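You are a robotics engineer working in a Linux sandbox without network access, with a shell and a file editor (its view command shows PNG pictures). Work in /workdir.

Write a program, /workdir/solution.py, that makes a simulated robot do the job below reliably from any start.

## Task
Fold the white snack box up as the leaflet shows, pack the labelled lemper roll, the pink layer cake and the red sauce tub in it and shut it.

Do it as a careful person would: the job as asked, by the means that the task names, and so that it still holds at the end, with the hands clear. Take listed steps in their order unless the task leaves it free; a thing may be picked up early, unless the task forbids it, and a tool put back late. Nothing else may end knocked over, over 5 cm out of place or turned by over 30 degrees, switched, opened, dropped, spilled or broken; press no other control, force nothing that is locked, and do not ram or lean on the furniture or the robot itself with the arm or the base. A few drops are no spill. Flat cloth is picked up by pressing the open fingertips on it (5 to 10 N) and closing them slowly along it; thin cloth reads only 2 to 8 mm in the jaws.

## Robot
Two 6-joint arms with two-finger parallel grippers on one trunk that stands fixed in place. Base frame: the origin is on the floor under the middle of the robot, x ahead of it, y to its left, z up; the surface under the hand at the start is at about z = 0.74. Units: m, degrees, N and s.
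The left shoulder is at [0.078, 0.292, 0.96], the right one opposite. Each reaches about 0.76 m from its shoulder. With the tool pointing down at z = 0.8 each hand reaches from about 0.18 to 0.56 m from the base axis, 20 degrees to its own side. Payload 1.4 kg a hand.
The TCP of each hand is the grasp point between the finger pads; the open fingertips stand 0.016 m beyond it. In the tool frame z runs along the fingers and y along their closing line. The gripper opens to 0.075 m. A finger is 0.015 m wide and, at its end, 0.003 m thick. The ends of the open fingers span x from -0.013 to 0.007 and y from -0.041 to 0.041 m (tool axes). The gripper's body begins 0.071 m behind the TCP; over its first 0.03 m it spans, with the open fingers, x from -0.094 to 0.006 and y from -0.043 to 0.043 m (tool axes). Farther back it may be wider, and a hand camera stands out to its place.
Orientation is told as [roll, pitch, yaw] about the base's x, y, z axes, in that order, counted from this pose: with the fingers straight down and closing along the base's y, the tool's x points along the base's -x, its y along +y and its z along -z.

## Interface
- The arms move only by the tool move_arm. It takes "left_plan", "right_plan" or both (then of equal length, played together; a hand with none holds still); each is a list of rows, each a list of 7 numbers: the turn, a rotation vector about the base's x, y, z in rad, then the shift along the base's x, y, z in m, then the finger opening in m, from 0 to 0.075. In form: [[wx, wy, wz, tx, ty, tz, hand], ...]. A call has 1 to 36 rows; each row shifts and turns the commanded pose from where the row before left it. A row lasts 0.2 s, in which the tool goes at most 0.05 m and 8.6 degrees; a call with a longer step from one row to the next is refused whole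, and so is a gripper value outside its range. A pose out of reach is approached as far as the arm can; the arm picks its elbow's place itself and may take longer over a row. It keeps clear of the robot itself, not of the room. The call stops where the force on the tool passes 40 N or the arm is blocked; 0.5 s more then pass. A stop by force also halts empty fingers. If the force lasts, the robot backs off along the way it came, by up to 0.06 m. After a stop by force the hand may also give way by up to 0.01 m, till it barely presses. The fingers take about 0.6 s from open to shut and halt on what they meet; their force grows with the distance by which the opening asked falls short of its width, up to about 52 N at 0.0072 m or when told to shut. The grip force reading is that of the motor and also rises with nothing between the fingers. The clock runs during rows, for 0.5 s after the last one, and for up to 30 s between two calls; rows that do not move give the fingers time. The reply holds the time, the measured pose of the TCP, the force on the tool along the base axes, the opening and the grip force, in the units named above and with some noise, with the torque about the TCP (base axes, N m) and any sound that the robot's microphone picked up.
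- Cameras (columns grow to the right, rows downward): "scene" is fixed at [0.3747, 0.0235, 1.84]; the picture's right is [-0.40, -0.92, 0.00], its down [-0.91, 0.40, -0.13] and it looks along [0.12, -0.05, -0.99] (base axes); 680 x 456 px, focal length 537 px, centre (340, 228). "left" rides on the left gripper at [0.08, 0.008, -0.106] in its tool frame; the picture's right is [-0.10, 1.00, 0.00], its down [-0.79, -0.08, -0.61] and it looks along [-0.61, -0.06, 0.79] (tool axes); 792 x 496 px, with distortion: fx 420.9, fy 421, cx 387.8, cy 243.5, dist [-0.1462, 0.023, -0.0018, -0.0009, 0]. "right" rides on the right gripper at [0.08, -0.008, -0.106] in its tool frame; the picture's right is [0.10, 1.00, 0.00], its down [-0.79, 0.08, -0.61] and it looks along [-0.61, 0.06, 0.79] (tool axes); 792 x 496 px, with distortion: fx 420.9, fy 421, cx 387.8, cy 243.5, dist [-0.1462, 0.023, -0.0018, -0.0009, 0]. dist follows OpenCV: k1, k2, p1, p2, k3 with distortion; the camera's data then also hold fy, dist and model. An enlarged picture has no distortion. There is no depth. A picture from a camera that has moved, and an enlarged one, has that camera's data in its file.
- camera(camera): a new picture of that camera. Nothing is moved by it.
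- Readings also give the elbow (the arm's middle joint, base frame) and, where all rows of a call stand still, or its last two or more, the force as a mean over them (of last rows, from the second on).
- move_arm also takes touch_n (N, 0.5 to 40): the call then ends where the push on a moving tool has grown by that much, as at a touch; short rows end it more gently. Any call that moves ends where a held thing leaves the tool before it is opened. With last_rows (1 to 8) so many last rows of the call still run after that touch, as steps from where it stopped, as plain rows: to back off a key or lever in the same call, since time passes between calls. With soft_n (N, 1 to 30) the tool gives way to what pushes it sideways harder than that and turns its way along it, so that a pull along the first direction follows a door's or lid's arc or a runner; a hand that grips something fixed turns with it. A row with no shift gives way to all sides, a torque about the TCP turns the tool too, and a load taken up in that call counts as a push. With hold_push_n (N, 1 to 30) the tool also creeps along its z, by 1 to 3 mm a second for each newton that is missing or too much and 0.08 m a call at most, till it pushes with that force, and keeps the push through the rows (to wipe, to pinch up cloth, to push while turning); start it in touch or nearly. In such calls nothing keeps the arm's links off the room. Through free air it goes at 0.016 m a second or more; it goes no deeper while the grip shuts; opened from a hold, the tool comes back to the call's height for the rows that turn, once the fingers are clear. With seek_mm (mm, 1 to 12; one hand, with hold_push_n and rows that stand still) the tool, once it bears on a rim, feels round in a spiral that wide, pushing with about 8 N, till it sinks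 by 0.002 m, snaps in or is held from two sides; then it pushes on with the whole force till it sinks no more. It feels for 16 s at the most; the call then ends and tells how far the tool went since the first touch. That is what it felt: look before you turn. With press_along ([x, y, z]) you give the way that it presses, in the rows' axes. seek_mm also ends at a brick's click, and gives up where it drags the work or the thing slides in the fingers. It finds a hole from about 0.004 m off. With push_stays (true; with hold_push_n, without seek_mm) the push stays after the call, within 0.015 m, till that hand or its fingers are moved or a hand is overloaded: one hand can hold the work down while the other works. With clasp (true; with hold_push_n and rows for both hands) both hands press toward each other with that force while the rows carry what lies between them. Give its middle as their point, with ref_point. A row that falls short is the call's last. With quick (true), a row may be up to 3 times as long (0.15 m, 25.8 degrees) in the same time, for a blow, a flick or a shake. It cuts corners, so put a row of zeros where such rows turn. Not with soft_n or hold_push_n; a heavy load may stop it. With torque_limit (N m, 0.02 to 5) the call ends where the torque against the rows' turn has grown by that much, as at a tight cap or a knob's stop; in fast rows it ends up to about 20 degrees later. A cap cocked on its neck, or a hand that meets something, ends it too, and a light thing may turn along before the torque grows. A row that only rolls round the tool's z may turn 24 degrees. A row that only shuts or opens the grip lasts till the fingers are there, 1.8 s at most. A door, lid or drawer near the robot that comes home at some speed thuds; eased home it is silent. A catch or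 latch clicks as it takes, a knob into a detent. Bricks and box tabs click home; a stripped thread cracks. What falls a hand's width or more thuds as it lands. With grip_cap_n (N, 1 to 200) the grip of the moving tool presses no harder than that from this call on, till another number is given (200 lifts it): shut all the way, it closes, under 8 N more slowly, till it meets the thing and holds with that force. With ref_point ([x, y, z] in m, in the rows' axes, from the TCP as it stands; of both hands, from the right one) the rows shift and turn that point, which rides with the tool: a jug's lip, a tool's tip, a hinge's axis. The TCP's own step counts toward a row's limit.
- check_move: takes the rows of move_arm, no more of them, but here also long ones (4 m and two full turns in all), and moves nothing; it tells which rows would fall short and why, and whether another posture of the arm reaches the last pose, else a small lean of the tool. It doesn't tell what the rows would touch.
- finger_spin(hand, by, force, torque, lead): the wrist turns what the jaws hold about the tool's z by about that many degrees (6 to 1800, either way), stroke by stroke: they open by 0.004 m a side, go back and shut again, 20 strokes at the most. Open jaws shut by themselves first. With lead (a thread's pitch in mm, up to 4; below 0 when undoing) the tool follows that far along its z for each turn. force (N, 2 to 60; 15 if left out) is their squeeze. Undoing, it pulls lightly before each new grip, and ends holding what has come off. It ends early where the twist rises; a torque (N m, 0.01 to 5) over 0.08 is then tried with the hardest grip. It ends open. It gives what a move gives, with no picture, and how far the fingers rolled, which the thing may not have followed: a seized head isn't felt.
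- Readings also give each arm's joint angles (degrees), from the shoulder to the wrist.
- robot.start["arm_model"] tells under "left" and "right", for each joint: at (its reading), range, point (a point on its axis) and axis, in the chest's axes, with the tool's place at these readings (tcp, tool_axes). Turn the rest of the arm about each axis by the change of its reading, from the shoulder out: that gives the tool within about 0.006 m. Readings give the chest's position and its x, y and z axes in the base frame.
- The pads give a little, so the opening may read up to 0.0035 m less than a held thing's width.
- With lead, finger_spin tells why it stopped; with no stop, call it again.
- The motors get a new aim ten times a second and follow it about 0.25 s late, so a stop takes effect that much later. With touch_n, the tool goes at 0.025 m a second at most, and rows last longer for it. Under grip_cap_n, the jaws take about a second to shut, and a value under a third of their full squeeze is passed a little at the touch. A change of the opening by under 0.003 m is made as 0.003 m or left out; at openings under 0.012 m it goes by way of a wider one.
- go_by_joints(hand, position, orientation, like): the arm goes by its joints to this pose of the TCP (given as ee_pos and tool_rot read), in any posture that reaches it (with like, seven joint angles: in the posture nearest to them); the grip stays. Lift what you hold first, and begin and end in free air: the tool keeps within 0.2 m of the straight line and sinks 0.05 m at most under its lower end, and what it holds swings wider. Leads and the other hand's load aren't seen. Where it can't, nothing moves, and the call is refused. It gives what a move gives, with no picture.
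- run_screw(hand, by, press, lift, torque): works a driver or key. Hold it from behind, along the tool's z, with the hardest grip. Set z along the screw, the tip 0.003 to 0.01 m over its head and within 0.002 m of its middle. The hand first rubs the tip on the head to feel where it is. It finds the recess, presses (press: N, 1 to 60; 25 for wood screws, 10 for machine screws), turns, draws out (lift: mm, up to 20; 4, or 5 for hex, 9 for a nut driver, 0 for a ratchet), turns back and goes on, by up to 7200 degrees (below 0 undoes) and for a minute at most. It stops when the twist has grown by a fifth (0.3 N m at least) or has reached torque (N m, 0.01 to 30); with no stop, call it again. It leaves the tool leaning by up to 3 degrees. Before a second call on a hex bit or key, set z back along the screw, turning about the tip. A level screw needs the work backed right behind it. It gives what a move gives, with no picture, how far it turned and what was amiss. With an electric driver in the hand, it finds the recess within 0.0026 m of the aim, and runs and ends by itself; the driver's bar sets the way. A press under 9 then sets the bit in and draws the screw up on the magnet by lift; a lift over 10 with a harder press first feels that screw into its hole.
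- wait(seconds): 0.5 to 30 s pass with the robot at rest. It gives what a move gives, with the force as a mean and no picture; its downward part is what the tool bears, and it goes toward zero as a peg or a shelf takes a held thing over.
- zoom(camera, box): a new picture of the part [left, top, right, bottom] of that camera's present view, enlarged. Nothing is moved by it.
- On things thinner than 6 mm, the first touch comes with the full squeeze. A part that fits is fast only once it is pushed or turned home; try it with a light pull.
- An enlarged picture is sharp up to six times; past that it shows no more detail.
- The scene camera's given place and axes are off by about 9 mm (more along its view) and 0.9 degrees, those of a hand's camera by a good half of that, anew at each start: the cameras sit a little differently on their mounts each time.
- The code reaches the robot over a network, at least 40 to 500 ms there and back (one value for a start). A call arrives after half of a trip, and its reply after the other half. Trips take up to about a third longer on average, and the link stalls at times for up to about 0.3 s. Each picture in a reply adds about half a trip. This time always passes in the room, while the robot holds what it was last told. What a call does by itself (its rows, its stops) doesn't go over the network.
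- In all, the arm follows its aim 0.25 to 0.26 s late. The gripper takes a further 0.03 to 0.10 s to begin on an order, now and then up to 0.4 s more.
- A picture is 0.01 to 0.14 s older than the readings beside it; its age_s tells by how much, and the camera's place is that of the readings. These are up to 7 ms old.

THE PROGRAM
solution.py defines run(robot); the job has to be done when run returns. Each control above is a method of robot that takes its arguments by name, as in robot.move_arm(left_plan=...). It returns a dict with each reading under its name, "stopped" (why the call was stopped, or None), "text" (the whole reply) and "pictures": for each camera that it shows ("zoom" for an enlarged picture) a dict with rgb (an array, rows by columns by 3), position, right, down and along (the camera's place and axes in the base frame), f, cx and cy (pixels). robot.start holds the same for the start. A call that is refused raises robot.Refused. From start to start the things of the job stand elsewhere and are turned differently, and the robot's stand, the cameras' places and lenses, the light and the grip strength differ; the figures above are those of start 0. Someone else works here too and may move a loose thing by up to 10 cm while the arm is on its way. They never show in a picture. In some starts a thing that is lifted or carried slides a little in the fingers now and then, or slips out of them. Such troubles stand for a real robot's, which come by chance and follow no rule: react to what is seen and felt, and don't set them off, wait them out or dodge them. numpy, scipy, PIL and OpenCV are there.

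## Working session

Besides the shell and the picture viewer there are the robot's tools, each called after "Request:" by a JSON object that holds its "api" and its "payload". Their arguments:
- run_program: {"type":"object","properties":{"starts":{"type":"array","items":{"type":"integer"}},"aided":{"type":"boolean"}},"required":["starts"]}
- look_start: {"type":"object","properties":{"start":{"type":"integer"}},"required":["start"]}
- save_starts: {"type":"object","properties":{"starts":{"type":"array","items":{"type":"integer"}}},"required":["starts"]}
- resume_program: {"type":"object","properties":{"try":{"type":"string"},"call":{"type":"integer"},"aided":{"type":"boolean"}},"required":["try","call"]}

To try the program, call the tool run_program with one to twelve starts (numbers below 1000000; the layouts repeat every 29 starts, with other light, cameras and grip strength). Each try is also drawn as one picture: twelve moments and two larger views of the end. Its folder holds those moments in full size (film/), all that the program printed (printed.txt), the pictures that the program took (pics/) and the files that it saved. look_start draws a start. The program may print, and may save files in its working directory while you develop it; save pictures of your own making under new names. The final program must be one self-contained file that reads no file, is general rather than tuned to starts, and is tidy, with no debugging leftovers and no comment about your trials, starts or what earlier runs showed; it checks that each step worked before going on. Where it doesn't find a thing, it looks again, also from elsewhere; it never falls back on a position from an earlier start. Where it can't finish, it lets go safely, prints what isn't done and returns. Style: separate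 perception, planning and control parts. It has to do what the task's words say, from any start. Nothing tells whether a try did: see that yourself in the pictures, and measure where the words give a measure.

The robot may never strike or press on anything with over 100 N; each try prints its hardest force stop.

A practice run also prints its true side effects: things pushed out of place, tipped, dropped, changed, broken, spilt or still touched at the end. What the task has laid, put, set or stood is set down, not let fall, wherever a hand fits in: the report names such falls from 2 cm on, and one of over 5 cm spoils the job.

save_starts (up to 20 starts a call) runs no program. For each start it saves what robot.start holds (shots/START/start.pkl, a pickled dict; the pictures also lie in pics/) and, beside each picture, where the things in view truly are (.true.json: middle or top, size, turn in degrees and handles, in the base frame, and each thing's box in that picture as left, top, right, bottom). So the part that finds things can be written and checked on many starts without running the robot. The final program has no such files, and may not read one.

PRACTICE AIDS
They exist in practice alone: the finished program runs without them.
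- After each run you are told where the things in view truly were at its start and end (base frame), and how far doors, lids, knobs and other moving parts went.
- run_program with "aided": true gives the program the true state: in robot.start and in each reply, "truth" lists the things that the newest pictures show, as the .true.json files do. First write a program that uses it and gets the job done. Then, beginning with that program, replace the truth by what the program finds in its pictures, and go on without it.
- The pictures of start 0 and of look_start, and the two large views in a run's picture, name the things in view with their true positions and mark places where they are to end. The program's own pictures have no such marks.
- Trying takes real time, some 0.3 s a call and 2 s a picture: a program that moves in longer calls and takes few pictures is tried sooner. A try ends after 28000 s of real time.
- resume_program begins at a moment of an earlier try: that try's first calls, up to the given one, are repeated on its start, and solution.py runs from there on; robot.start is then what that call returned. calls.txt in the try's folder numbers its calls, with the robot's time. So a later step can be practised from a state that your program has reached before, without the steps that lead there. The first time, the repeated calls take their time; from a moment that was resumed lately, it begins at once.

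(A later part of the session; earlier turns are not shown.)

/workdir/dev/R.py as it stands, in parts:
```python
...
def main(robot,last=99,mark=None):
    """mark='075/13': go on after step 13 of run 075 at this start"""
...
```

```bash
cd /workdir && cat solution.py && wc -l src/*.py && cat tools/build.py && cat dev/R.py && cat tools/brief.py
```

```text
import sys,os; sys.path.insert(0,'/workdir/dev')
from R import *
def run(robot):
    def check_grip(s,snack,grip):
        h=grip.hand; w=grip.width(snack); A=s.arms
        print(snack.name,'cap: o%.1f g%.1f'%(A.opening(h)*1e3,A.reading[h+'_grip_force']))
        for d in (-4,2,3,4,5,6,7,8,4,9,4,11,4):
            A.follow({h:[grip.aim(snack,0.006)]*3}); A.follow({h:[grip.aim(snack,-d*MM)]*7},grip_cap_n=10)
            g=[]
            for _ in range(3): A.wait(0.5); g.append(A.reading[h+'_grip_force'])
            print('  ask %.1f o%.1f'%(w*1e3-d,A.opening(h)*1e3),g)
        raise Setback('x')
    Job.check_grip=check_grip
    def persist(s,step,*a):
        try: step(*a)
        except Setback: s.clear_hands(False)
    Job.persist=persist
    main(robot,13,'077/10')
   156 src/a_math.py
   242 src/b_model.py
   512 src/c_vision.py
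   654 src/d_plan.py
   154 src/e_control.py
    94 src/f_senses.py
   587 src/g_job.py
  2399 total
import glob,sys
text=''.join(open(f).read() for f in sorted(glob.glob('/workdir/src/*.py')))
open('/workdir/solution.py' if sys.argv[1:]==['final'] else '/workdir/dev/core.py','w').write(text)
"""step runner with logging for the whole pipeline"""
import pickle,sys,time,os,traceback,contextlib,glob
from H import *
SN={'lemper roll':'labelled lemper roll','layer cake':'pink layer cake','sauce tub':'red sauce tub'}
class Run:
    def __init__(s,robot,mark=None):
        if mark:
            m=pickle.load(open('/workdir/runs/'+mark+'.pkl','rb')); s.spy=Spy(robot,m['n'],m['start'],m['true'],m['box']); s.spy.things=m['things']; s.J=m['J']
            s.J.arms.robot=s.J.eyes.robot=s.spy
        else:
            s.spy=Spy(robot); s.J=Job(s.spy)
        s.A,s.E,s.I=s.J.arms,s.J.estimate,s.J.eyes; s.last=dict(s.spy.true); s.k=0; s.said={}; s.hook()
    def hook(s):
        s.J.note=s.note
        def refine(view,*a,**k):
            f=Eyes.refine(s.I,view,*a,**k); s.k+=1
            g=f or s.E.fit_carton(view,s.E.robot_cover(view),s.E.x,a[0] if a else NEAR_SEARCH)
            print('[%d%s %s%s]'%(s.k,view.camera[0],g and '%.2f w%d'%(g.score,g.weight.sum()),'' if f else ' REJECTED'),end=''); Image.fromarray(draw_fit(view,g,s.E.robot_cover(view))).save('fit%02d.jpg'%s.k); return f
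        s.I.refine=refine
    def mark(s,name):
        J=s.J; J.arms.robot=J.eyes.robot=None; del J.note,s.I.refine
        pickle.dump(dict(n=s.spy.n,start=s.spy.start,true=s.spy.true,box=s.spy.box,things=s.spy.things,J=J),open('%s.pkl'%name,'wb'))
        J.arms.robot=J.eyes.robot=s.spy; s.hook(); print('MARK',name,'call',s.spy.n,'t=%.0f'%getattr(s.spy,'time',0))
    def note(s,text):
        C=s.E.carton()
        if text.startswith('setback'): print('!!',' < '.join('%s:%d'%(x.name,x.lineno) for x in traceback.extract_tb(sys.exc_info()[2])[:0:-1]))
        if text.startswith('measured'):
            k=eval(text[9:text.rindex(' ')]) if '(' in text else text.split()[1]; v=text.split()[-1]; text='measured %s %s true %s'%(tag(k),v[:4],s.spy.angles(k))
        if not text.startswith(('snacks','seen','gripped','set down','trouble')): Lab.note(s,text)
        else:
            print('#%d %s'%(s.spy.n,text),end='')
            for n,k in {**s.J.loose,**s.J.packed}.items():
                t=s.spy.things.get(SN[n]); key=(tuple(k.foot),t and tuple(t['centre'])); same=s.said.get(n)==key; s.said[n]=key
                if t and not same: print(' %s at %s err(%.0f,%.0f,%.0f) z%.0f tilt%s'%(n[-4:],(np.array(t['centre'][:2])*1e3).round().astype(int),*((k.foot-t['centre'])[:2]*1e3),0 if k.round else wrap(k.yaw-t['yaw'],180),(t['centre'][2]-TABLE-k.size[2]/2)*1e3,t.get('tilt')),end='')
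            print(' open',[round(s.A.opening(h)*1e3,1) for h in HANDS])
        if text=='looked':
            bad=['%s %.0f/%.0f'%(tag(k),C.bends[k],v) for k,v in s.spy.true.items() if abs(C.bends[k]-v)>5 and k in s.spy.seen]
            if bad: print('      est/true',', '.join(bad))
def main(robot,last=99,mark=None):
    """mark='075/13': go on after step 13 of run 075 at this start"""
    with open('log.txt','w',buffering=1) as f, contextlib.redirect_stdout(f):
        R=Run(robot,mark and mark.replace('/','_start%s/'%os.getcwd().split('start')[-1])); first=int(mark.split('/')[1])+1 if mark else 0; res='ok'
        for i,(name,step) in list(enumerate(job_steps(R.J)))[first:last+1]:
            print('==',i,name)
            try: R.J.persist(step); R.mark(i)
            except Exception as e:
                print('!!',' < '.join('%s:%d'%(x.name,x.lineno) for x in traceback.extract_tb(e.__traceback__)[:1:-1]),repr(e)); res='FAILED in %d %s at call %d: %r'%(i,name,R.spy.n,e); R.I.view('scene'); R.note('failed'); break
            if i==0: T=R.J.tabletop; print('side',R.J.bench.side); m=np.dstack([T.bare*90+(T.extent>0)*60,(T.extent>0)*100,T.covered*80]).astype(np.uint8); m[T.cells(T.fixtures)]=255; Image.fromarray(m[::-1,::-1]).save('map.png')
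        R.I.view('scene'); print('END',res,'|',R.spy.angles())
    print(res,'| setbacks',open('log.txt').read().count('setback:'),'|',R.spy.angles(*[k for k in ('lid','flap') if k in R.spy.true]))
"""brief.py RUN: setbacks, notes and results of a batch"""
import sys,glob,re
for f in sorted(glob.glob('/workdir/runs/%s_*/log.txt'%sys.argv[1])):
    print('=====',f.split('/')[-2]); step=''
    for l in open(f):
        l=re.sub(r'\[\d+[slr] [\d.]+ w\d+\]','',l.rstrip())
        if l.startswith('=='): step=l[3:5]
        if 'NOTE' in l and re.search(r'heard: (click|thud)(, click)*\.?$|left the tool|arrived',l) and 'thud' not in l: continue
        if re.search(r'!!|setback|NOTE|END|trouble'+''.join('|'+a for a in sys.argv[2:]),l): print(step,l[:230])
```

```bash
cd /workdir && cat src/e_control.py src/f_senses.py
```

```text
# ----------------------------------------------------------------------------
# Control
# ----------------------------------------------------------------------------
class Stopped(Setback):
    """The robot ended a move early."""


class Arms:
    """Moves the soft arms: a force is made by commanding a pose beyond the one that the hand is to have."""

    def __init__(self, robot, estimate):
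        self.robot, self.estimate, self.reading = robot, estimate, robot.start
        self.command, self.aim, self.clicks = {}, {}, 0
        self.adrift = set(HANDS)
        for hand in HANDS:
            self.anchor(hand, self.reading[hand + '_opening'])

    def joints(self, hand):
        return inverse(hand, np.array(self.reading[hand + '_ee_pos']), from_rpy(self.reading[hand + '_tool_rot']))

    def opening(self, hand):
        return self.reading[hand + '_opening']

    def grip_force(self, hand):
        return self.reading[hand + '_grip_force']

    def anchor(self, hand, opening):
        """Takes the pose of a hand that touches nothing as its command."""
        q = self.joints(hand)
        self.command[hand] = q
        self.aim[hand] = aim_of(hand, q + self.estimate.joint_error(hand, q), opening)

    def spring_torques(self, hand):
        return JOINT_STIFFNESS * (self.command[hand] - self.joints(hand))

    def actual(self, hand):
        """The present aim with the place, axes and force that the hand truly has."""
        q, aim, torques = self.joints(hand), self.aim[hand], self.spring_torques(hand)
        p, R, joints, axes = arm_links(hand, q + self.estimate.joint_error(hand, q) - JOINT_GIVE * torques)
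        point = p + R @ aim.offset
        trust = vec(1, 1, 1, 4, 4, 4)
        force = np.linalg.lstsq(np.cross(axes, point - joints) * trust[:, None], torques * trust, rcond=None)[0]
        return aim.but(point=point, axes=R, force=force)

    def command_for(self, hand, aim):
        """The joint angles to ask for; an aim just beyond the arm's range is approached as far as may be."""
        close = []
        for near in drawn_in(hand, aim):
            q = near.joints(hand)
            if q is not None:
                q = near.command(hand, q) - self.estimate.joint_error(hand, q)
            if joint_margin(q) > 0:
                return q
            close += [q] if joint_margin(q) > -6 else []
        if not close:
            raise Setback('a pose is out of reach of the %s hand' % hand)
        return np.clip(close[0], JOINT_RANGE[:, 0] + 0.005, JOINT_RANGE[:, 1] - 0.005)

    def follow(self, paths, pace=0.012, **options):
        """Leads hands through their lists of aims in step, by at most `pace` metres of command a row."""
        count = max(len(path) for path in paths.values())
        stations = {hand: [self.aim[hand]] + path + path[-1:] * (count - len(path)) for hand, path in paths.items()}
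        steps = {hand: [] for hand in paths}
        for i in range(count):
            ends = {hand: (steps[hand][-1][1] if steps[hand] else self.command[hand],
                           self.command_for(hand, stations[hand][i + 1])) for hand in paths}
            rows = max(self.rows_between(hand, *ends[hand], pace) for hand in paths)
            for hand in paths:
                a, b = stations[hand][i:i + 2]
                slack = ends[hand][0] - self.command_for(hand, a)
                for share in np.linspace(0, 1, rows + 1)[1:]:
                    aim = a.towards(b, share)
                    steps[hand].append((aim, self.command_for(hand, aim) + slack * (1 - share)))
        self.play(steps, **options)

    def swing(self, paths, pace=0.04):
        """Takes hands through their lists of aims in free air, straight by the joints."""
        count = max(len(path) for path in paths.values())
        steps = {hand: [(self.aim[hand], self.command[hand])] for hand in paths}
        for i in range(count):
            aims = {hand: path[min(i, len(path) - 1)] for hand, path in paths.items()}
            ends = {hand: (steps[hand][-1][1], self.command_for(hand, aims[hand])) for hand in paths}
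            rows = max(self.rows_between(hand, *ends[hand], pace) for hand in paths)
            for hand, (a, b) in ends.items():
                steps[hand] += [(aims[hand], a + (b - a) * share) for share in np.linspace(0, 1, rows + 1)[1:]]
        self.play({hand: way[1:] for hand, way in steps.items()})

    @staticmethod
    def rows_between(hand, a, b, pace):
        poses = [forward(hand, a + (b - a) * share) for share in np.linspace(0, 1, 7)]
        shift = max(np.linalg.norm(v[0] - u[0]) for u, v in zip(poses, poses[1:]))
        twist = max(np.linalg.norm(log_rot(v[1] @ u[1].T)) for u, v in zip(poses, poses[1:]))
        return int(np.ceil(6 * max(shift / pace, np.degrees(twist) / min(7.0, 500 * pace), 0.01)))

    def play(self, steps, holding=False, **options):
        """Sends lists of (aim, commanded joints) to the robot, a row each. Unless `holding`, card may leave the fingers.
        Any stop makes the measured poses the commands of both hands."""
        done, lapses = 0, 0
        while done < max(map(len, steps.values())):
            ways = {hand: way[done:done + 36] for hand, way in steps.items()}
            self.ask(self.robot.move_arm, **{hand + '_plan': self.rows(hand, way) for hand, way in ways.items()}, **options)
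            for hand, way in ways.items():
                self.aim[hand], self.command[hand] = way[-1]
            self.clicks += self.reading['text'].count('click')
            stop = self.reading['stopped']
            if stop:
                idle = {hand: [(self.aim[hand], self.command[hand])] * max(map(len, steps.values())) for hand in HANDS}
                self.command, self.adrift = {hand: self.joints(hand) for hand in HANDS}, set(HANDS)
                if holding or 'left the tool' not in stop or lapses > 5:
                    raise Stopped(stop)
                row = done + int(re.search(r'row (\d+)', stop).group(1)) - 1
                steps, done, lapses = self.rejoined({**idle, **steps}, row), 0, lapses + 1
            elif 'out of reach' in self.reading['text']:
                self.adrift.update(steps)
                raise Setback('a pose was out of reach')
            else:
                done += 36

    def rows(self, hand, way):
        poses = [forward(hand, q) for q in [self.command[hand]] + [q for _, q in way]]
        return [[float(v) for v in (*log_rot(b[1] @ a[1].T), *(b[0] - a[0]), aim.opening)]
                for a, b, (aim, _) in zip(poses, poses[1:], way)]

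    def ask(self, control, **arguments):
        try:
            self.reading = control(**arguments)
        except self.robot.Refused as refusal:
            raise Setback('the robot refused a move (%s)' % refusal)

    def wait(self, seconds):
        self.ask(self.robot.wait, seconds=seconds)

    def escape(self, hand, opening):
        """Opens the fingers and lifts the hand straight up, wherever it is."""
        rows = [[0, 0, 0, 0, 0, rise, opening] for rise in [0] * 3 + [0.02] * 6]
        self.ask(self.robot.move_arm, **{hand + '_plan': rows})
        self.anchor(hand, opening)
        self.adrift.add(hand)

    def rejoined(self, steps, row):
        """The steps from a row on, after rows that lead there from the present commands."""
        count = max(self.rows_between(hand, self.command[hand], way[row][1], 0.02) for hand, way in steps.items())
        return {hand: [(way[row][0], self.command[hand] + (way[row][1] - self.command[hand]) * k / count)
                       for k in range(1, count)] + way[row:] for hand, way in steps.items()}

    def realign(self, hand):
        """A stop leaves the robot's command known only roughly; a move to an absolute pose in free air mends that."""
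        if hand in self.adrift:
            position, axes = forward(hand, self.command[hand])
            self.ask(self.robot.go_by_joints, hand=hand, position=position.tolist(), orientation=to_rpy(axes).tolist(),
                     like=self.reading[hand + '_joint angles'])
            self.adrift.discard(hand)


# ----------------------------------------------------------------------------
# Looking
# ----------------------------------------------------------------------------
NEAR_SEARCH = WIDE_SEARCH[1:]
FINE_SEARCH = ((8, (4, 3, 2)), WIDE_SEARCH[-1])


class Eyes:
    """Takes pictures and feeds them to the estimate."""

    def __init__(self, robot, arms):
        self.robot, self.arms, self.estimate = robot, arms, arms.estimate
        self.scene = self.wrap(robot.start['pictures']['scene'], 'scene')
        self.white, self.tabletop = {}, Tabletop()

    def wrap(self, picture, camera):
        view = View(picture, camera, {h: self.arms.joints(h) for h in HANDS}, {h: self.arms.opening(h) for h in HANDS})
        self.estimate.aim_view(view)
        return view

    def view(self, camera):
        return self.wrap(self.robot.camera(camera=camera)['pictures'][camera], camera)

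    def close_up(self, points):
        """An enlarged picture from the scene camera that takes in the points."""
        self.estimate.aim_view(self.scene)
        pixels, size = self.scene.project(points)[0], self.scene.size
        half = size * np.clip(((np.ptp(pixels, axis=0) + 24) / size).max(), 0.17, 1.0) / 2
        middle = np.clip((pixels.min(0) + pixels.max(0)) / 2, half, size - half)
        box = [int(v) for v in (*(middle - half), *(middle + half))]
        return self.wrap(self.robot.zoom(camera='scene', box=box)['pictures']['zoom'], 'scene')

    def box_view(self):
        return self.close_up(carton_points(self.estimate.carton()))

    def refine(self, view, search=NEAR_SEARCH, least=0.55):
        hidden = self.estimate.robot_cover(view)
        fit = self.estimate.fit_carton(view, hidden, self.estimate.x, search)
        if fit is None or fit.score < least:
            return None
        self.estimate.accept(fit)
        if view.camera not in self.white and fit.weight.sum() > 40:
            self.white[view.camera] = card_colour(view, hidden, self.estimate.carton())
        return fit

    def search_box(self, view, twists, least=0.55):
        """Looks for the box all over a view, turned by any of the twists."""
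        found, score = find_carton(view, self.estimate.robot_cover(view), self.estimate.carton(), twists)
        if score < 0.25:
            return None
        known = self.estimate.x.copy(), self.estimate.cov.copy()
        self.estimate.expect_place(found.centre, found.yaw, 0.02, 4)
        fit = self.refine(view, FINE_SEARCH if view.camera == 'scene' else WIDE_SEARCH, least)
        if fit is None:
            self.estimate.x, self.estimate.cov = known
        return fit

    def measure_bend(self, view, crease, low, high):
        """Finds a crease's angle within a range; None where the view doesn't show it."""
        angles = np.arange(low, high + 0.1, 1.0)
        evidence = self.estimate.scan_bend(view, self.estimate.robot_cover(view), crease, angles)
        if evidence.max() < 2:
            return None
        self.estimate.expect_bend(crease, angles[evidence.argmax()], 3)
        self.refine(view, least=0.45)
        return self.estimate.carton().bends[crease]

    def measure_by_outline(self, view, crease, low, high):
        """Finds a crease's angle within a range from the carton's outline against the table."""
        angles = np.arange(high, low - 0.1, -2.0)
        return angles[self.estimate.scan_outline(view, self.tints(view), self.estimate.robot_cover(view), crease, angles).argmax()]

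    def shows_card(self, corners):
        """Whether mostly card is seen within a patch of the table that should be bare."""
        view = self.close_up(corners)
        patch = view.cover([corners]) & ~self.estimate.robot_cover(view)
        return self.tints(view)['pale'][patch].sum() > 0.6 * patch.sum() + 50

    def tints(self, view):
        return tint_masks(view, self.white.get(view.camera, self.white['scene']))

    def map_table(self, views):
        for view in views:
            hidden = self.estimate.robot_cover(view)
            self.tabletop.add(view, self.tints(view), hidden)
        self.tabletop.conclude(self.estimate.carton())

    def spot(self, view, snack, in_place=False):
        """A snack as a view shows it, and how well it fits."""
        hidden = self.estimate.robot_cover(view)
        card = view.cover(self.estimate.carton().pieces(), 2)
        return find_snack(view, self.tints(view), hidden, card, snack, self.tabletop, in_place)
```

```bash
cd /workdir && cat src/g_job.py
```

```text
# ----------------------------------------------------------------------------
# The job
# ----------------------------------------------------------------------------
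class Job:
    def __init__(self, robot):
        self.estimate = Estimate()
        self.arms = Arms(robot, self.estimate)
        self.eyes = Eyes(robot, self.arms)
        self.tabletop, self.bench = self.eyes.tabletop, None
        self.loose, self.packed, self.holding = {}, {}, set()

    @property
    def carton(self):
        return self.estimate.carton()

    def note(self, text):
        pass

    def persist(self, step, *args, tries=4):
        """Does a step; after a setback clears the hands and does it again."""
        for left in reversed(range(tries)):
            try:
                return step(*args)
            except Setback as setback:
                self.note('setback: %s' % setback)
                self.clear_hands(keep_hold=left == tries - 1)
                if not left:
                    raise
                print('Trying again, for %s.' % setback)

    # Moving the hands

    def obstacles(self, but=None):
        snacks = [snack.points() for name, snack in self.loose.items() if name != but]
        return np.vstack([carton_points(self.carton, ('base',)), self.tabletop.obstacles()] + snacks)

    def travel(self, hand, goal):
        arms, other = self.arms, OTHER[hand]
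        obstacles = np.vstack([self.obstacles(), piece_points(robot_pieces(other, arms.joints(other), arms.opening(other)))])
        arms.swing({hand: plan_travel(hand, arms.aim[hand], goal, obstacles)})
        arms.realign(hand)

    def retire(self, *hands, to=rest_aim):
        for hand in hands:
            if np.linalg.norm(self.arms.aim[hand].point - to(hand).point) > 0.005:
                self.travel(hand, to(hand))

    def let_up(self, *hands, back=0.03):
        aims = {hand: self.arms.aim[hand] for hand in hands}
        self.arms.follow({hand: [aim.relaxed(), aim.withdrawn(back)] for hand, aim in aims.items()}, pace=0.02)

    def press(self, hand, aims):
        """Pushes as hard as the aims ask, or as the robot's force limit allows."""
        try:
            self.arms.follow({hand: aims})
        except Stopped:
            self.arms.follow({hand: [aims[-1].relaxed()], OTHER[hand]: [self.arms.aim[OTHER[hand]]]})

    def take(self, hand, grip, opening, back, rise=0.0):
        """Comes in along the fingers and shuts them on card."""
        self.travel(hand, grip.but(opening=opening).withdrawn(back).shifted(rise * Z))
        if not self.holding:
            self.confirm_box()
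        self.arms.follow({hand: [grip.relaxed().but(opening=opening)]}, pace=0.02)
        self.shut_on_card(hand, [grip.relaxed(), grip], 35)

    def shut_on_card(self, hand, aims, force=25):
        self.arms.follow({hand: aims}, grip_cap_n=force)
        self.check_card(hand)

    def check_card(self, hand):
        if self.arms.opening(hand) < 0.0012:
            raise Setback('the %s hand does not have the card' % hand)

    def let_go(self, hand, opening=0.02, back=0.06, rise=0.015):
        aim = self.arms.aim[hand].relaxed()
        opened = aim.but(opening=opening)
        self.holding.discard(hand)
        self.arms.follow({hand: [aim] + [opened] * 3 + [opened.withdrawn(back).shifted(rise * Z)]}, pace=0.02)

    def clear_hands(self, keep_hold):
        """The hands stop pushing, open, draw back from where they truly are and go to rest."""
        kept = {hand for hand in self.holding if keep_hold and self.arms.opening(hand) > 0.0012}
        if self.holding and not kept and max(self.carton.bends['inner', side] for side in HAND_AT) < 45:
            self.estimate.expect_bend('front', 61, 5)
        for hand in sorted(set(HANDS) - kept, key=lambda hand: (hand in self.holding, hand)):
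            now = self.arms.actual(hand).relaxed()
            if np.linalg.norm(now.point - rest_aim(hand).point) > 0.03:
                now = now.but(opening=min(self.arms.opening(hand) + 0.014, OPEN))
                way = [now] * 4 + [aim for aim in (now.withdrawn(0.04), now.withdrawn(0.09)) if reach_margin(hand, [aim]) > 2]
                try:
                    self.arms.follow({hand: way}, pace=0.02)
                    self.retire(hand)
                except Setback:
                    self.arms.escape(hand, now.opening)
                    self.retire(hand)
        self.holding = kept

    # Finding things

    def views_from_elsewhere(self, *scene_views):
        """Ever more views of the table, for as long as they are asked for; hands that hold the box stay."""
        free = [hand for hand in HANDS if hand not in self.holding]
        for place in (rest_aim, lookout_aim):
            self.retire(*free, to=place)
            yield from (look() for look in scene_views)
            yield from (self.eyes.view(hand) for hand in free)

    def find_box(self, twists=range(-36, 37, 6), least=0.55):
        for view in self.views_from_elsewhere(lambda: self.eyes.view('scene')):
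            if self.eyes.search_box(view, twists, least):
                self.eyes.refine(self.eyes.box_view(), least=least)
                return view
        raise Setback('the box is not to be seen')

    def look_at_box(self, shift=0.006, twist=2, least=0.4):
        self.estimate.doubt_place(shift, twist)
        if self.carton.bends['back'] > 45:
            self.estimate.doubt_bends(['lid', 'flap', ('wing', 1), ('wing', -1)], 1)
        if not self.eyes.refine(self.eyes.box_view(), least=least):
            self.find_box(least=least)
        self.note('looked')

    def confirm_box(self):
        """Makes sure that the box, which no hand holds, has stayed in its place."""
        planned = self.carton
        self.estimate.doubt_place(0.003, 1)
        if not (self.eyes.refine(self.eyes.box_view(), least=0.42) and self.carton.near(planned, 0.007, 3)):
            raise Setback('the box is not where it was')

    def check_bend(self, view, crease, least, most):
        """Measures a crease; one that the view doesn't show is taken to be as expected."""
        angle = self.eyes.measure_bend(view, crease, 0, most)
        self.note('measured %s %s' % (crease, angle))
        if angle is not None and angle < least:
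            raise Setback('a panel has sprung back to %.0f degrees' % angle)

    def find_snacks(self, snacks):
        """Looks round each snack's last place, then all over the table."""
        def area(x, y, half):
            return lambda: self.eyes.close_up(vec(x, y, TABLE) + cuboid((-half, half), (-half, half), (0,)))

        areas = [area(*self.loose[snack.name].foot[:2], 0.13) for snack in snacks if snack.name in self.loose]
        best = {snack.name: (None, 0.3) for snack in snacks}
        for view in self.views_from_elsewhere(*areas, *(area(0.46, y, 0.25) for y in (0.22, -0.38, -0.05))):
            for snack in snacks:
                best[snack.name] = max(best[snack.name], self.eyes.spot(view, snack.at(TABLE * Z, 0)), key=lambda pair: pair[1])
            if min(score for _, score in best.values()) > 0.5:
                break
        for name, (snack, _) in best.items():
            if snack is None:
                raise Setback('the %s is not to be seen' % name)
            self.loose[name] = snack
        self.note('snacks %s' % [float(round(score, 2)) for _, score in best.values()])

    def calibrate(self, count):
        """Each hand's camera looks at the flat blank, which shows where the hand truly is."""
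        views = []
        for hand in HANDS:
            for aim in plan_survey(hand, self.carton)[:count]:
                self.travel(hand, aim)
                view = self.eyes.view(hand)
                if self.estimate.mount_spread(hand) > 0.002:
                    self.estimate.learn_mount(view)
                views += [view] if self.eyes.refine(view, WIDE_SEARCH) else []
            self.retire(hand)
        return views

    def survey(self):
        first = [self.eyes.wrap(self.eyes.robot.start['pictures'][hand], hand) for hand in HANDS]
        for view in first:
            self.estimate.learn_mount(view)
        self.arms.swing({hand: [rest_aim(hand)] for hand in HANDS})
        views = [self.eyes.scene, self.find_box(range(0, 360, 6))] + self.calibrate(3)
        self.eyes.map_table(views + [self.eyes.view(hand) for hand in HANDS])
        side = 1 if cosd(self.carton.yaw) < 0 else -1
        self.bench = Bench(side, self.tabletop.overrun(Bench(side, 0).flat))
        self.find_snacks(SNACKS)

    # Moving the snacks

    def pick(self, snack, grip):
        """Comes down on a snack in steps, looking again before each, and gives it as it was gripped."""
        hand, arms = grip.hand, self.arms
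        self.travel(hand, grip.approach(snack)[0])
        for step, tolerance in ((1, 0.03), (2, 0.012)):
            seen, score = self.eyes.spot(self.eyes.view(hand), snack, in_place=True)
            twist = 0 if seen is None or snack.round else wrap(seen.yaw - snack.yaw, 180)
            self.note('seen %.2f' % score)
            if score < 0.4 or np.linalg.norm(seen.foot - snack.foot) > tolerance or abs(twist) > 25:
                raise Setback('the %s is not where it was' % snack.name)
            snack = self.loose[snack.name] = snack.at(seen.foot, snack.yaw + twist)
            arms.follow({hand: [grip.approach(snack)[step]]})
        arms.follow({hand: [grip.aim(snack, 0.014)]})
        arms.follow({hand: [grip.aim(snack, -snack.squeeze)] * 7}, grip_cap_n=4.5)
        self.note('gripped')
        self.check_grip(snack, grip)
        return snack

    def has(self, snack, grip):
        return self.arms.grip_force(grip.hand) > 0.8 and self.arms.opening(grip.hand) < grip.width(snack) + 0.012

    def check_grip(self, snack, grip):
        if not self.has(snack, grip):
            raise Setback('the %s is not in the fingers' % snack.name)

    def carry(self, grip, stations):
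        self.arms.follow({grip.hand: [aim for _, aim in grip.carry(stations)]}, pace=0.015, holding=True)
        self.check_grip(stations[0], grip)

    def set_down(self, grip):
        hand = grip.hand
        self.arms.follow({hand: [self.arms.aim[hand].but(force=-1.5 * Z)]}, holding=True)
        self.note('set down')
        self.let_go(hand, self.arms.opening(hand) + 0.009, HOVER, 0)

    def put_back(self, grip, stations):
        """After a setback a snack that is still in the fingers goes back the way it came."""
        if self.has(stations[0], grip):
            way, now = grip.carry(stations), self.arms.actual(grip.hand).relaxed()
            reached = int(np.argmin([np.linalg.norm(aim.point - now.point) for _, aim in way]))
            self.arms.aim[grip.hand] = now.but(opening=way[0][1].opening)
            self.carry(grip, [snack for snack, _ in way[reached::-1]] + stations[:1])
            self.set_down(grip)

    def move(self, grip, stations, check=None):
        """Picks a snack and takes it through its stations; `check` is called before the last four."""
        stations = [self.pick(stations[0], grip)] + stations[1:]
        try:
            if check:
                self.carry(grip, stations[:-4])
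                check()
            self.carry(grip, stations[-5:])
        except Setback:
            self.note('trouble')
            self.put_back(grip, stations)
            raise
        self.set_down(grip)
        self.loose[stations[0].name] = stations[-1]

    def park(self, name):
        """Moves a snack that is in the way, or that could not be packed as it stands."""
        self.find_snacks([self.loose[name]])
        snack, obstacles = self.loose[name], self.obstacles(but=name)
        swept = swept_points(self.carton, self.bench, self.tabletop)
        if crowding(snack.foot, swept, []) > 0.008 or not any(packing_grips(snack, obstacles)):
            self.move_aside(snack, swept)

    def move_aside(self, snack, swept):
        others = [other for other in self.loose.values() if other is not snack]
        plan = plan_parking(snack, others, swept, self.tabletop, self.obstacles(but=snack.name))
        if plan is None:
            raise Setback('the %s cannot be moved aside' % snack.name)
        self.move(*plan)

    def make_room(self):
        for snack in SNACKS:
            self.persist(self.park, snack.name)

    def lies_in_box(self, name):
        self.find_snacks([self.loose[name]])
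        return (abs(self.carton.local(self.loose[name].foot))[:2] < (85, 55)).all()

    def pack(self, name):
        self.look_at_box()
        if not self.carton.near(WORK_PLACE, 0.03, 9):
            self.fetch_box()
        if not self.lies_in_box(name):
            plan = plan_packing(self.loose[name], self.carton, self.obstacles(but=name))
            if plan is None:
                self.move_aside(self.loose[name], carton_points(self.carton))
                raise Setback('the %s could not be packed from where it was' % name)
            self.move(*plan, self.confirm_box)
            if not self.lies_in_box(name):
                raise Setback('the %s is not in the box' % name)
        self.packed[name] = self.loose.pop(name)

    # Bringing the blank to the bench

    def bring_blank(self):
        for _ in range(8):
            self.find_box()
            self.note('blank')
            carton, goal = self.carton, self.bench.flat
            if carton.near(goal, 0.014, 4):
                return
            way = plan_slide_way(carton, carton.towards(goal, 1 / FOLLOWS), self.tabletop)
            strokes = plan_slide(way, self.tabletop)
            for hand in HANDS:
                self.travel(hand, strokes[hand][0].withdrawn(0.03))
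            self.confirm_box()
            self.arms.follow({hand: [aims[0].relaxed()] + aims for hand, aims in strokes.items()}, pace=0.015)
            self.note('slid')
            self.let_up(*HANDS)
            end = carton.towards(way[len(strokes['left']) - 1], FOLLOWS)
            self.estimate.expect_place(end.centre, end.yaw, 0.02, 6)
        raise Setback('the blank does not follow the fingers')

    def lay_out(self):
        """Leaves the flat blank at its place on the bench, with room round it."""
        self.find_box()
        self.make_room()
        if not self.carton.near(self.bench.flat, 0.014, 4):
            self.bring_blank()
            self.make_room()
        self.calibrate(5)
        self.look_at_box()

    # Folding

    def tip_base(self, hand, hold):
        """With the back wall held flat, the base is raised and let down again; gives the tilt that it keeps."""
        side, arms = self.bench.side, self.arms
        push = self.carton.axes[:, 1]
        self.travel(hand, plan_raising(self.carton, side, 9)[0].relaxed().shifted(0.02 * Z - 0.007 * push))
        self.estimate.doubt_place(0.003, 1)
        self.eyes.refine(self.eyes.view(hand))
        aims = plan_raising(self.carton, side, 9)
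        arms.follow({hand: [aims[0].shifted(-0.006 * push).but(force=-2.5 * Z), aims[0].but(force=5 * push - 2.3 * Z)]}, pace=0.007)
        self.note('edge')
        arms.follow({hand: aims, OTHER[hand]: plan_counter(hold, aims)})
        arms.wait(2)
        self.note('raised')
        off = [aims[-1].relaxed(), aims[-1].relaxed().shifted(-0.09 * push)]
        arms.follow({hand: off, OTHER[hand]: [hold]}, pace=0.02)
        self.estimate.flat = 'back'
        arms.follow({hand: [front_grip(self.carton.bent({'back': 22}), side, -92, 0.05, 23).withdrawn(0.06)]}, pace=0.03)
        tilt = self.eyes.measure_bend(self.eyes.view(hand), 'back', 0, 45)
        self.note('tilt %s' % tilt)
        if tilt is None or tilt < 10:
            raise Setback('the base did not come up')
        return tilt

    def raise_walls(self):
        """Folds the back wall and the front wall, and turns the box with its front toward the robot."""
        bench, side, arms = self.bench, self.bench.side, self.arms
        self.look_at_box()
        if not self.carton.near(bench.flat, 0.025, 7):
            self.lay_out()
        hand, holder, hold = HAND_AT[-side], HAND_AT[side], back_wall_hold(self.carton, side)
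        self.travel(holder, hold.withdrawn(0.03))
        self.confirm_box()
        arms.follow({holder: [hold.relaxed(), hold]})
        tilt = self.tip_base(hand, hold)
        around = front_grip(self.carton, side, -92, 0.05, max(45 - tilt, 0))
        grip = front_grip(self.carton.bent({'back': 45}), side)
        arms.follow({hand: [around.withdrawn(0.04), around, grip.but(opening=0.012)]})
        self.shut_on_card(hand, [grip])
        self.estimate.expect_bend('back', 45, 3)
        self.let_up(holder)
        self.retire(holder)
        self.note('pinched')
        arms.follow({hand: plan_overfolding(self.carton, bench)}, pace=0.02)
        arms.wait(15)
        self.note('overfolded')
        self.check_card(hand)
        arms.follow({hand: plan_front_wall(bench)}, pace=0.02)
        arms.wait(10)
        self.note('front bent')
        eased = bench.turned.bent({'front': 76})
        arms.follow({hand: plan_turning(bench) + [front_grip(eased, side)]}, pace=0.02)
        self.note('turned')
        self.check_card(hand)
        self.let_go(hand, 0.03, 0.11, 0)
        self.estimate.flat = 'base'
        self.estimate.expect_place(eased.centre, eased.yaw, 0.012, 4)
        self.estimate.expect_bend('front', 68, 5)
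        self.estimate.expect_bend('back', 67, 5)
        self.estimate.doubt_bends(['lid'], 2)
        self.retire(hand)
        self.look_at_box()

    def take_box(self, side):
        """A hand takes the box, which no hand holds, and brings it to its place."""
        self.look_at_box()
        self.take(HAND_AT[side], box_hold(self.carton, side).relaxed(), 0.03, 0.055, 0.015)
        self.arms.follow({HAND_AT[side]: plan_squaring(self.carton, side)}, pace=0.015)
        self.estimate.expect_place(WORK_PLACE.centre, WORK_PLACE.yaw, 0.006, 2)
        self.estimate.expect_bend('front', 89, 2)
        self.holding.add(HAND_AT[side])

    def fetch_box(self):
        """Brings the walled box back to its place from wherever it has got to."""
        side = -1 if self.carton.centre[1] > 0 else 1
        self.take_box(side)
        self.let_go(HAND_AT[side])
        self.retire(HAND_AT[side])
        self.look_at_box()

    def hold_box(self, side):
        """The hand of one side comes to hold the box, and the other hand is free."""
        hand = HAND_AT[side]
        if not self.holding:
            self.look_at_box()
            if self.carton.bends['inner', side] > 45 and not self.carton.near(WORK_PLACE, 0.03, 9):
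                self.fetch_box()
            self.take_box(side)
        elif hand not in self.holding:
            self.take(hand, box_hold(self.carton, side), 0.026, 0.055, 0.015)
            self.holding.add(hand)
        if OTHER[hand] in self.holding:
            self.let_go(OTHER[hand])
        self.look_at_box()

    def release_box(self):
        for hand in sorted(self.holding):
            self.let_go(hand)
        self.retire(*HANDS)

    def work(self, hand, aims, **options):
        """One hand goes through its aims while the other holds the box against it."""
        holder = OTHER[hand]
        hold = self.arms.aim[holder]
        self.arms.follow({hand: aims + aims[-1:], holder: plan_bracing(hold, aims) + [hold]}, **options)
        self.check_card(holder)

    def fold_ear(self, ear, side):
        self.hold_box(-side)
        hand, carton = HAND_AT[side], self.carton
        if ear == 'front ear':
            aims = plan_front_ear(carton, side)
            self.travel(hand, aims[0].withdrawn(0.06))
        else:
            aims = plan_back_ear(carton, side)
            self.travel(hand, aims[0].shifted(0.05 * side * carton.axes[:, 0] + 0.01 * Z))
            self.estimate.expect_bend('back', 57, 5)
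        self.work(hand, aims)
        self.estimate.expect_bend((ear, side), 93, 5)
        self.note(ear)
        self.check_bend(self.eyes.view(hand) if ear == 'front ear' else self.eyes.box_view(), (ear, side), 60, 125)

    def right_back_wall(self, side):
        self.hold_box(-side)
        hand, aims = HAND_AT[side], plan_righting(self.carton, side)
        self.travel(hand, aims[0])
        self.arms.follow({hand: aims[1:]}, pace=0.015)
        self.estimate.expect_bend('back', 80, 3)
        self.eyes.measure_bend(self.eyes.box_view(), 'back', 60, 95)

    def roll_side_wall(self, side):
        """The holder tips the box about a line on its own side, so that a finger gets under the free edge."""
        self.hold_box(-side)
        hand, holder, arms, carton = HAND_AT[side], HAND_AT[-side], self.arms, self.carton
        pivot = 98 if carton.bends['inner', -side] > 45 else 150
        aims, hold, out = plan_side_wall(carton, side), arms.aim[holder], side * carton.axes[:, 0]
        under = aims[0].relaxed()
        self.travel(hand, under.shifted(0.035 * out + 0.01 * Z))
        arms.follow({holder: [hold.relaxed(), hold.relaxed().turned(carton.at(-pivot * side, 0), carton.axes[:, 1], -8 * side)]})
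        self.note('tilted')
        arms.follow({hand: [under.shifted(0.03 * out), under]})
        arms.follow({hand: aims[:1], holder: [hold.relaxed(), hold]})
        self.work(hand, aims[1:])
        self.note('laid over')
        if self.eyes.shows_card(np.array([carton.at(side * x, y) for x in (150, 220) for y in (-45, 45)])):
            raise Setback('the finger missed the edge of a side wall')
        arms.follow({hand: plan_tuck(carton, side)})
        self.note('tucked')
        heard = arms.clicks
        for force in (25, 35, 50):
            arms.follow({hand: [arms.aim[hand].relaxed().but(opening=0.0)] * 3}, grip_cap_n=force)
            if arms.opening(hand) < 0.0115:
                break
        self.note('shut %d' % force)
        if arms.opening(hand) < 0.005:
            raise Setback('a side wall is not between the fingers')
        arms.follow({hand: [side_hold(carton, side, 0.0, 0)]}, grip_cap_n=25)
        for _ in range(5):
            clicked = arms.clicks >= heard + 2
            self.press(hand, [side_hold(carton, side, 0.0, 16)] * 3)
            self.press(hand, [side_hold(carton, side, 0.013, press) for press in (16, 26, 26)])
            self.note('press')
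            if clicked:
                break
        if arms.clicks == heard:
            raise Setback('the tabs of a side wall did not click home')
        arms.follow({hand: [side_hold(carton, side, 0.013, 8), side_hold(carton, side, 0.0, 8)]}, grip_cap_n=20)
        for crease in ('outer', 'rim', 'inner', 'front ear', 'back ear'):
            self.estimate.expect_bend((crease, side), 90, 1)
        for wall in ('front', 'back'):
            self.estimate.expect_bend(wall, 88, 2)
        self.holding.add(hand)
        self.note('clicks %d' % (arms.clicks - heard))

    def fold_flap(self, side):
        self.hold_box(-side)
        hand, aims = HAND_AT[side], plan_flap(self.carton, side)
        self.take(hand, aims[0].relaxed(), 0.06, 0.04)
        self.work(hand, aims[:4])
        self.note('flap turned')
        self.work(hand, aims[4:] + aims[-1:] * 5, pace=0.008)
        self.note('flap pushed')
        self.work(hand, [aims[-2].relaxed(), aims[-2].relaxed().shifted(0.02 * Z).withdrawn(0.06)])
        self.estimate.expect_bend('flap', 60, 5)
        self.check_bend(self.eyes.box_view(), 'flap', 40, 100)

    def fold_wing(self, side):
        self.hold_box(-side)
        hand, aims = HAND_AT[side], plan_wing(self.carton, side)
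        self.travel(hand, aims[0].withdrawn(0.04))
        self.work(hand, aims[:7])
        self.note('wing pushed')
        self.work(hand, aims[7:-4], grip_cap_n=20)
        self.note('wing squeezed')
        self.work(hand, aims[-4:])
        self.estimate.expect_bend(('wing', side), 90, 4)
        self.check_bend(self.eyes.view(hand), ('wing', side), 65, 120)

    def set_fork(self, side):
        """The fingers get astride the flap's crease, with the flap folded far enough to pass the front wall."""
        hand = HAND_AT[side]
        for lead in (0.7, 1.4, 0.0):
            self.travel(hand, plan_fork_entry(self.carton, side, 0)[0].withdrawn(0.02))
            self.estimate.doubt_bends(['lid', 'flap'], 3)
            self.eyes.refine(self.eyes.view(hand), least=0.4)
            self.note('looked')
            aims = plan_fork_entry(self.carton, side, lead)
            self.work(hand, aims)
            self.note('astride')
            now = self.arms.actual(hand)
            if abs(now.point[2] - aims[-1].point[2] + 0.004) < 0.016:
                return
            self.work(hand, [now.relaxed().but(opening=0.068), aims[0]])
        raise Setback('the flap did not go between the fingers')

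    def shut_lid(self, side):
        self.hold_box(-side)
        self.set_fork(side)
        hand, arms, carton, angle = HAND_AT[side], self.arms, self.carton, 54
        self.let_go(OTHER[hand])
        self.retire(OTHER[hand])
        arms.follow({hand: [lid_fork(carton, side, t) for t in (6, 14, 26, 40, angle)]})
        self.note('lid %d' % angle)
        for _ in range(6):
            now = arms.actual(hand)
            spare = (now.point[2] - abs(now.axes[2, 1]) * FORK / 2 - TABLE) / MM - 77
            if spare < 3:
                break
            angle += np.clip(spare / 2, 2, 8)
            arms.follow({hand: [lid_fork(carton, side, angle)]})
            self.note('lid %d' % angle)
        aims = plan_shutting(carton, side, 70)
        arms.follow({hand: aims})
        self.note('shutting')
        arms.wait(7)
        arms.follow({hand: [aims[-1].relaxed(), aims[-1].relaxed().shifted(0.08 * Z)]})
        self.retire(hand)
        for crease in ('lid', 'flap'):
            self.estimate.expect_bend(crease, 90, 2)
        self.look_at_box(0.012, 3)
        self.travel(hand, side_lookout(self.carton, side))
        angle = self.eyes.measure_by_outline(self.eyes.view(hand), 'lid', 30, 92)
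        self.note('measured lid %s' % angle)
        self.retire(hand)
        if angle < 82:
            self.estimate.expect_bend('lid', angle, 4)
            raise Setback('the lid has sprung open again')


def job_steps(job):
    """The steps in the leaflet's order. The ears are folded first on the side whose wall is rolled in last."""
    def first():
        return -job.bench.side

    return ([('find the box and the snacks', job.survey), ('lay the blank out', job.lay_out),
             ('raise the front and back walls', job.raise_walls)]
            + [('fold a %s in' % ear, lambda ear=ear, sign=sign: job.fold_ear(ear, sign * first()))
               for sign in (1, -1) for ear in ('back ear', 'front ear')]
            + [('set the back wall upright', lambda: job.right_back_wall(-first())),
               ('roll the first side wall in', lambda: job.roll_side_wall(-first())),
               ('roll the second side wall in', lambda: job.roll_side_wall(first())), ('let the box go', job.release_box)]
            + [('pack the %s' % snack.name, lambda snack=snack: job.pack(snack.name)) for snack in SNACKS]
            + [('bend the tuck flap', lambda: job.fold_flap(1)), ('bend the right wing', lambda: job.fold_wing(1)),
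               ('bend the left wing', lambda: job.fold_wing(-1)), ('shut the lid', lambda: job.shut_lid(-1))])


def run(robot):
    job = Job(robot)
    steps = job_steps(job)
    for index, (_, step) in enumerate(steps):
        try:
            job.persist(step)
        except Setback as setback:
            print('Stopped, for %s. Not done: %s.' % (setback, '; '.join(name for name, _ in steps[index:])))
            return
    print('The box is folded, packed and shut.')
```

```bash
cd /workdir && python3 tools/build.py && cat > solution.py <<'E'
import sys,os; sys.path.insert(0,'/workdir/dev')
from R import *
def run(robot): main(robot)
E
cp solution.py /tmp/stub.py
```

```text
(no output)
```

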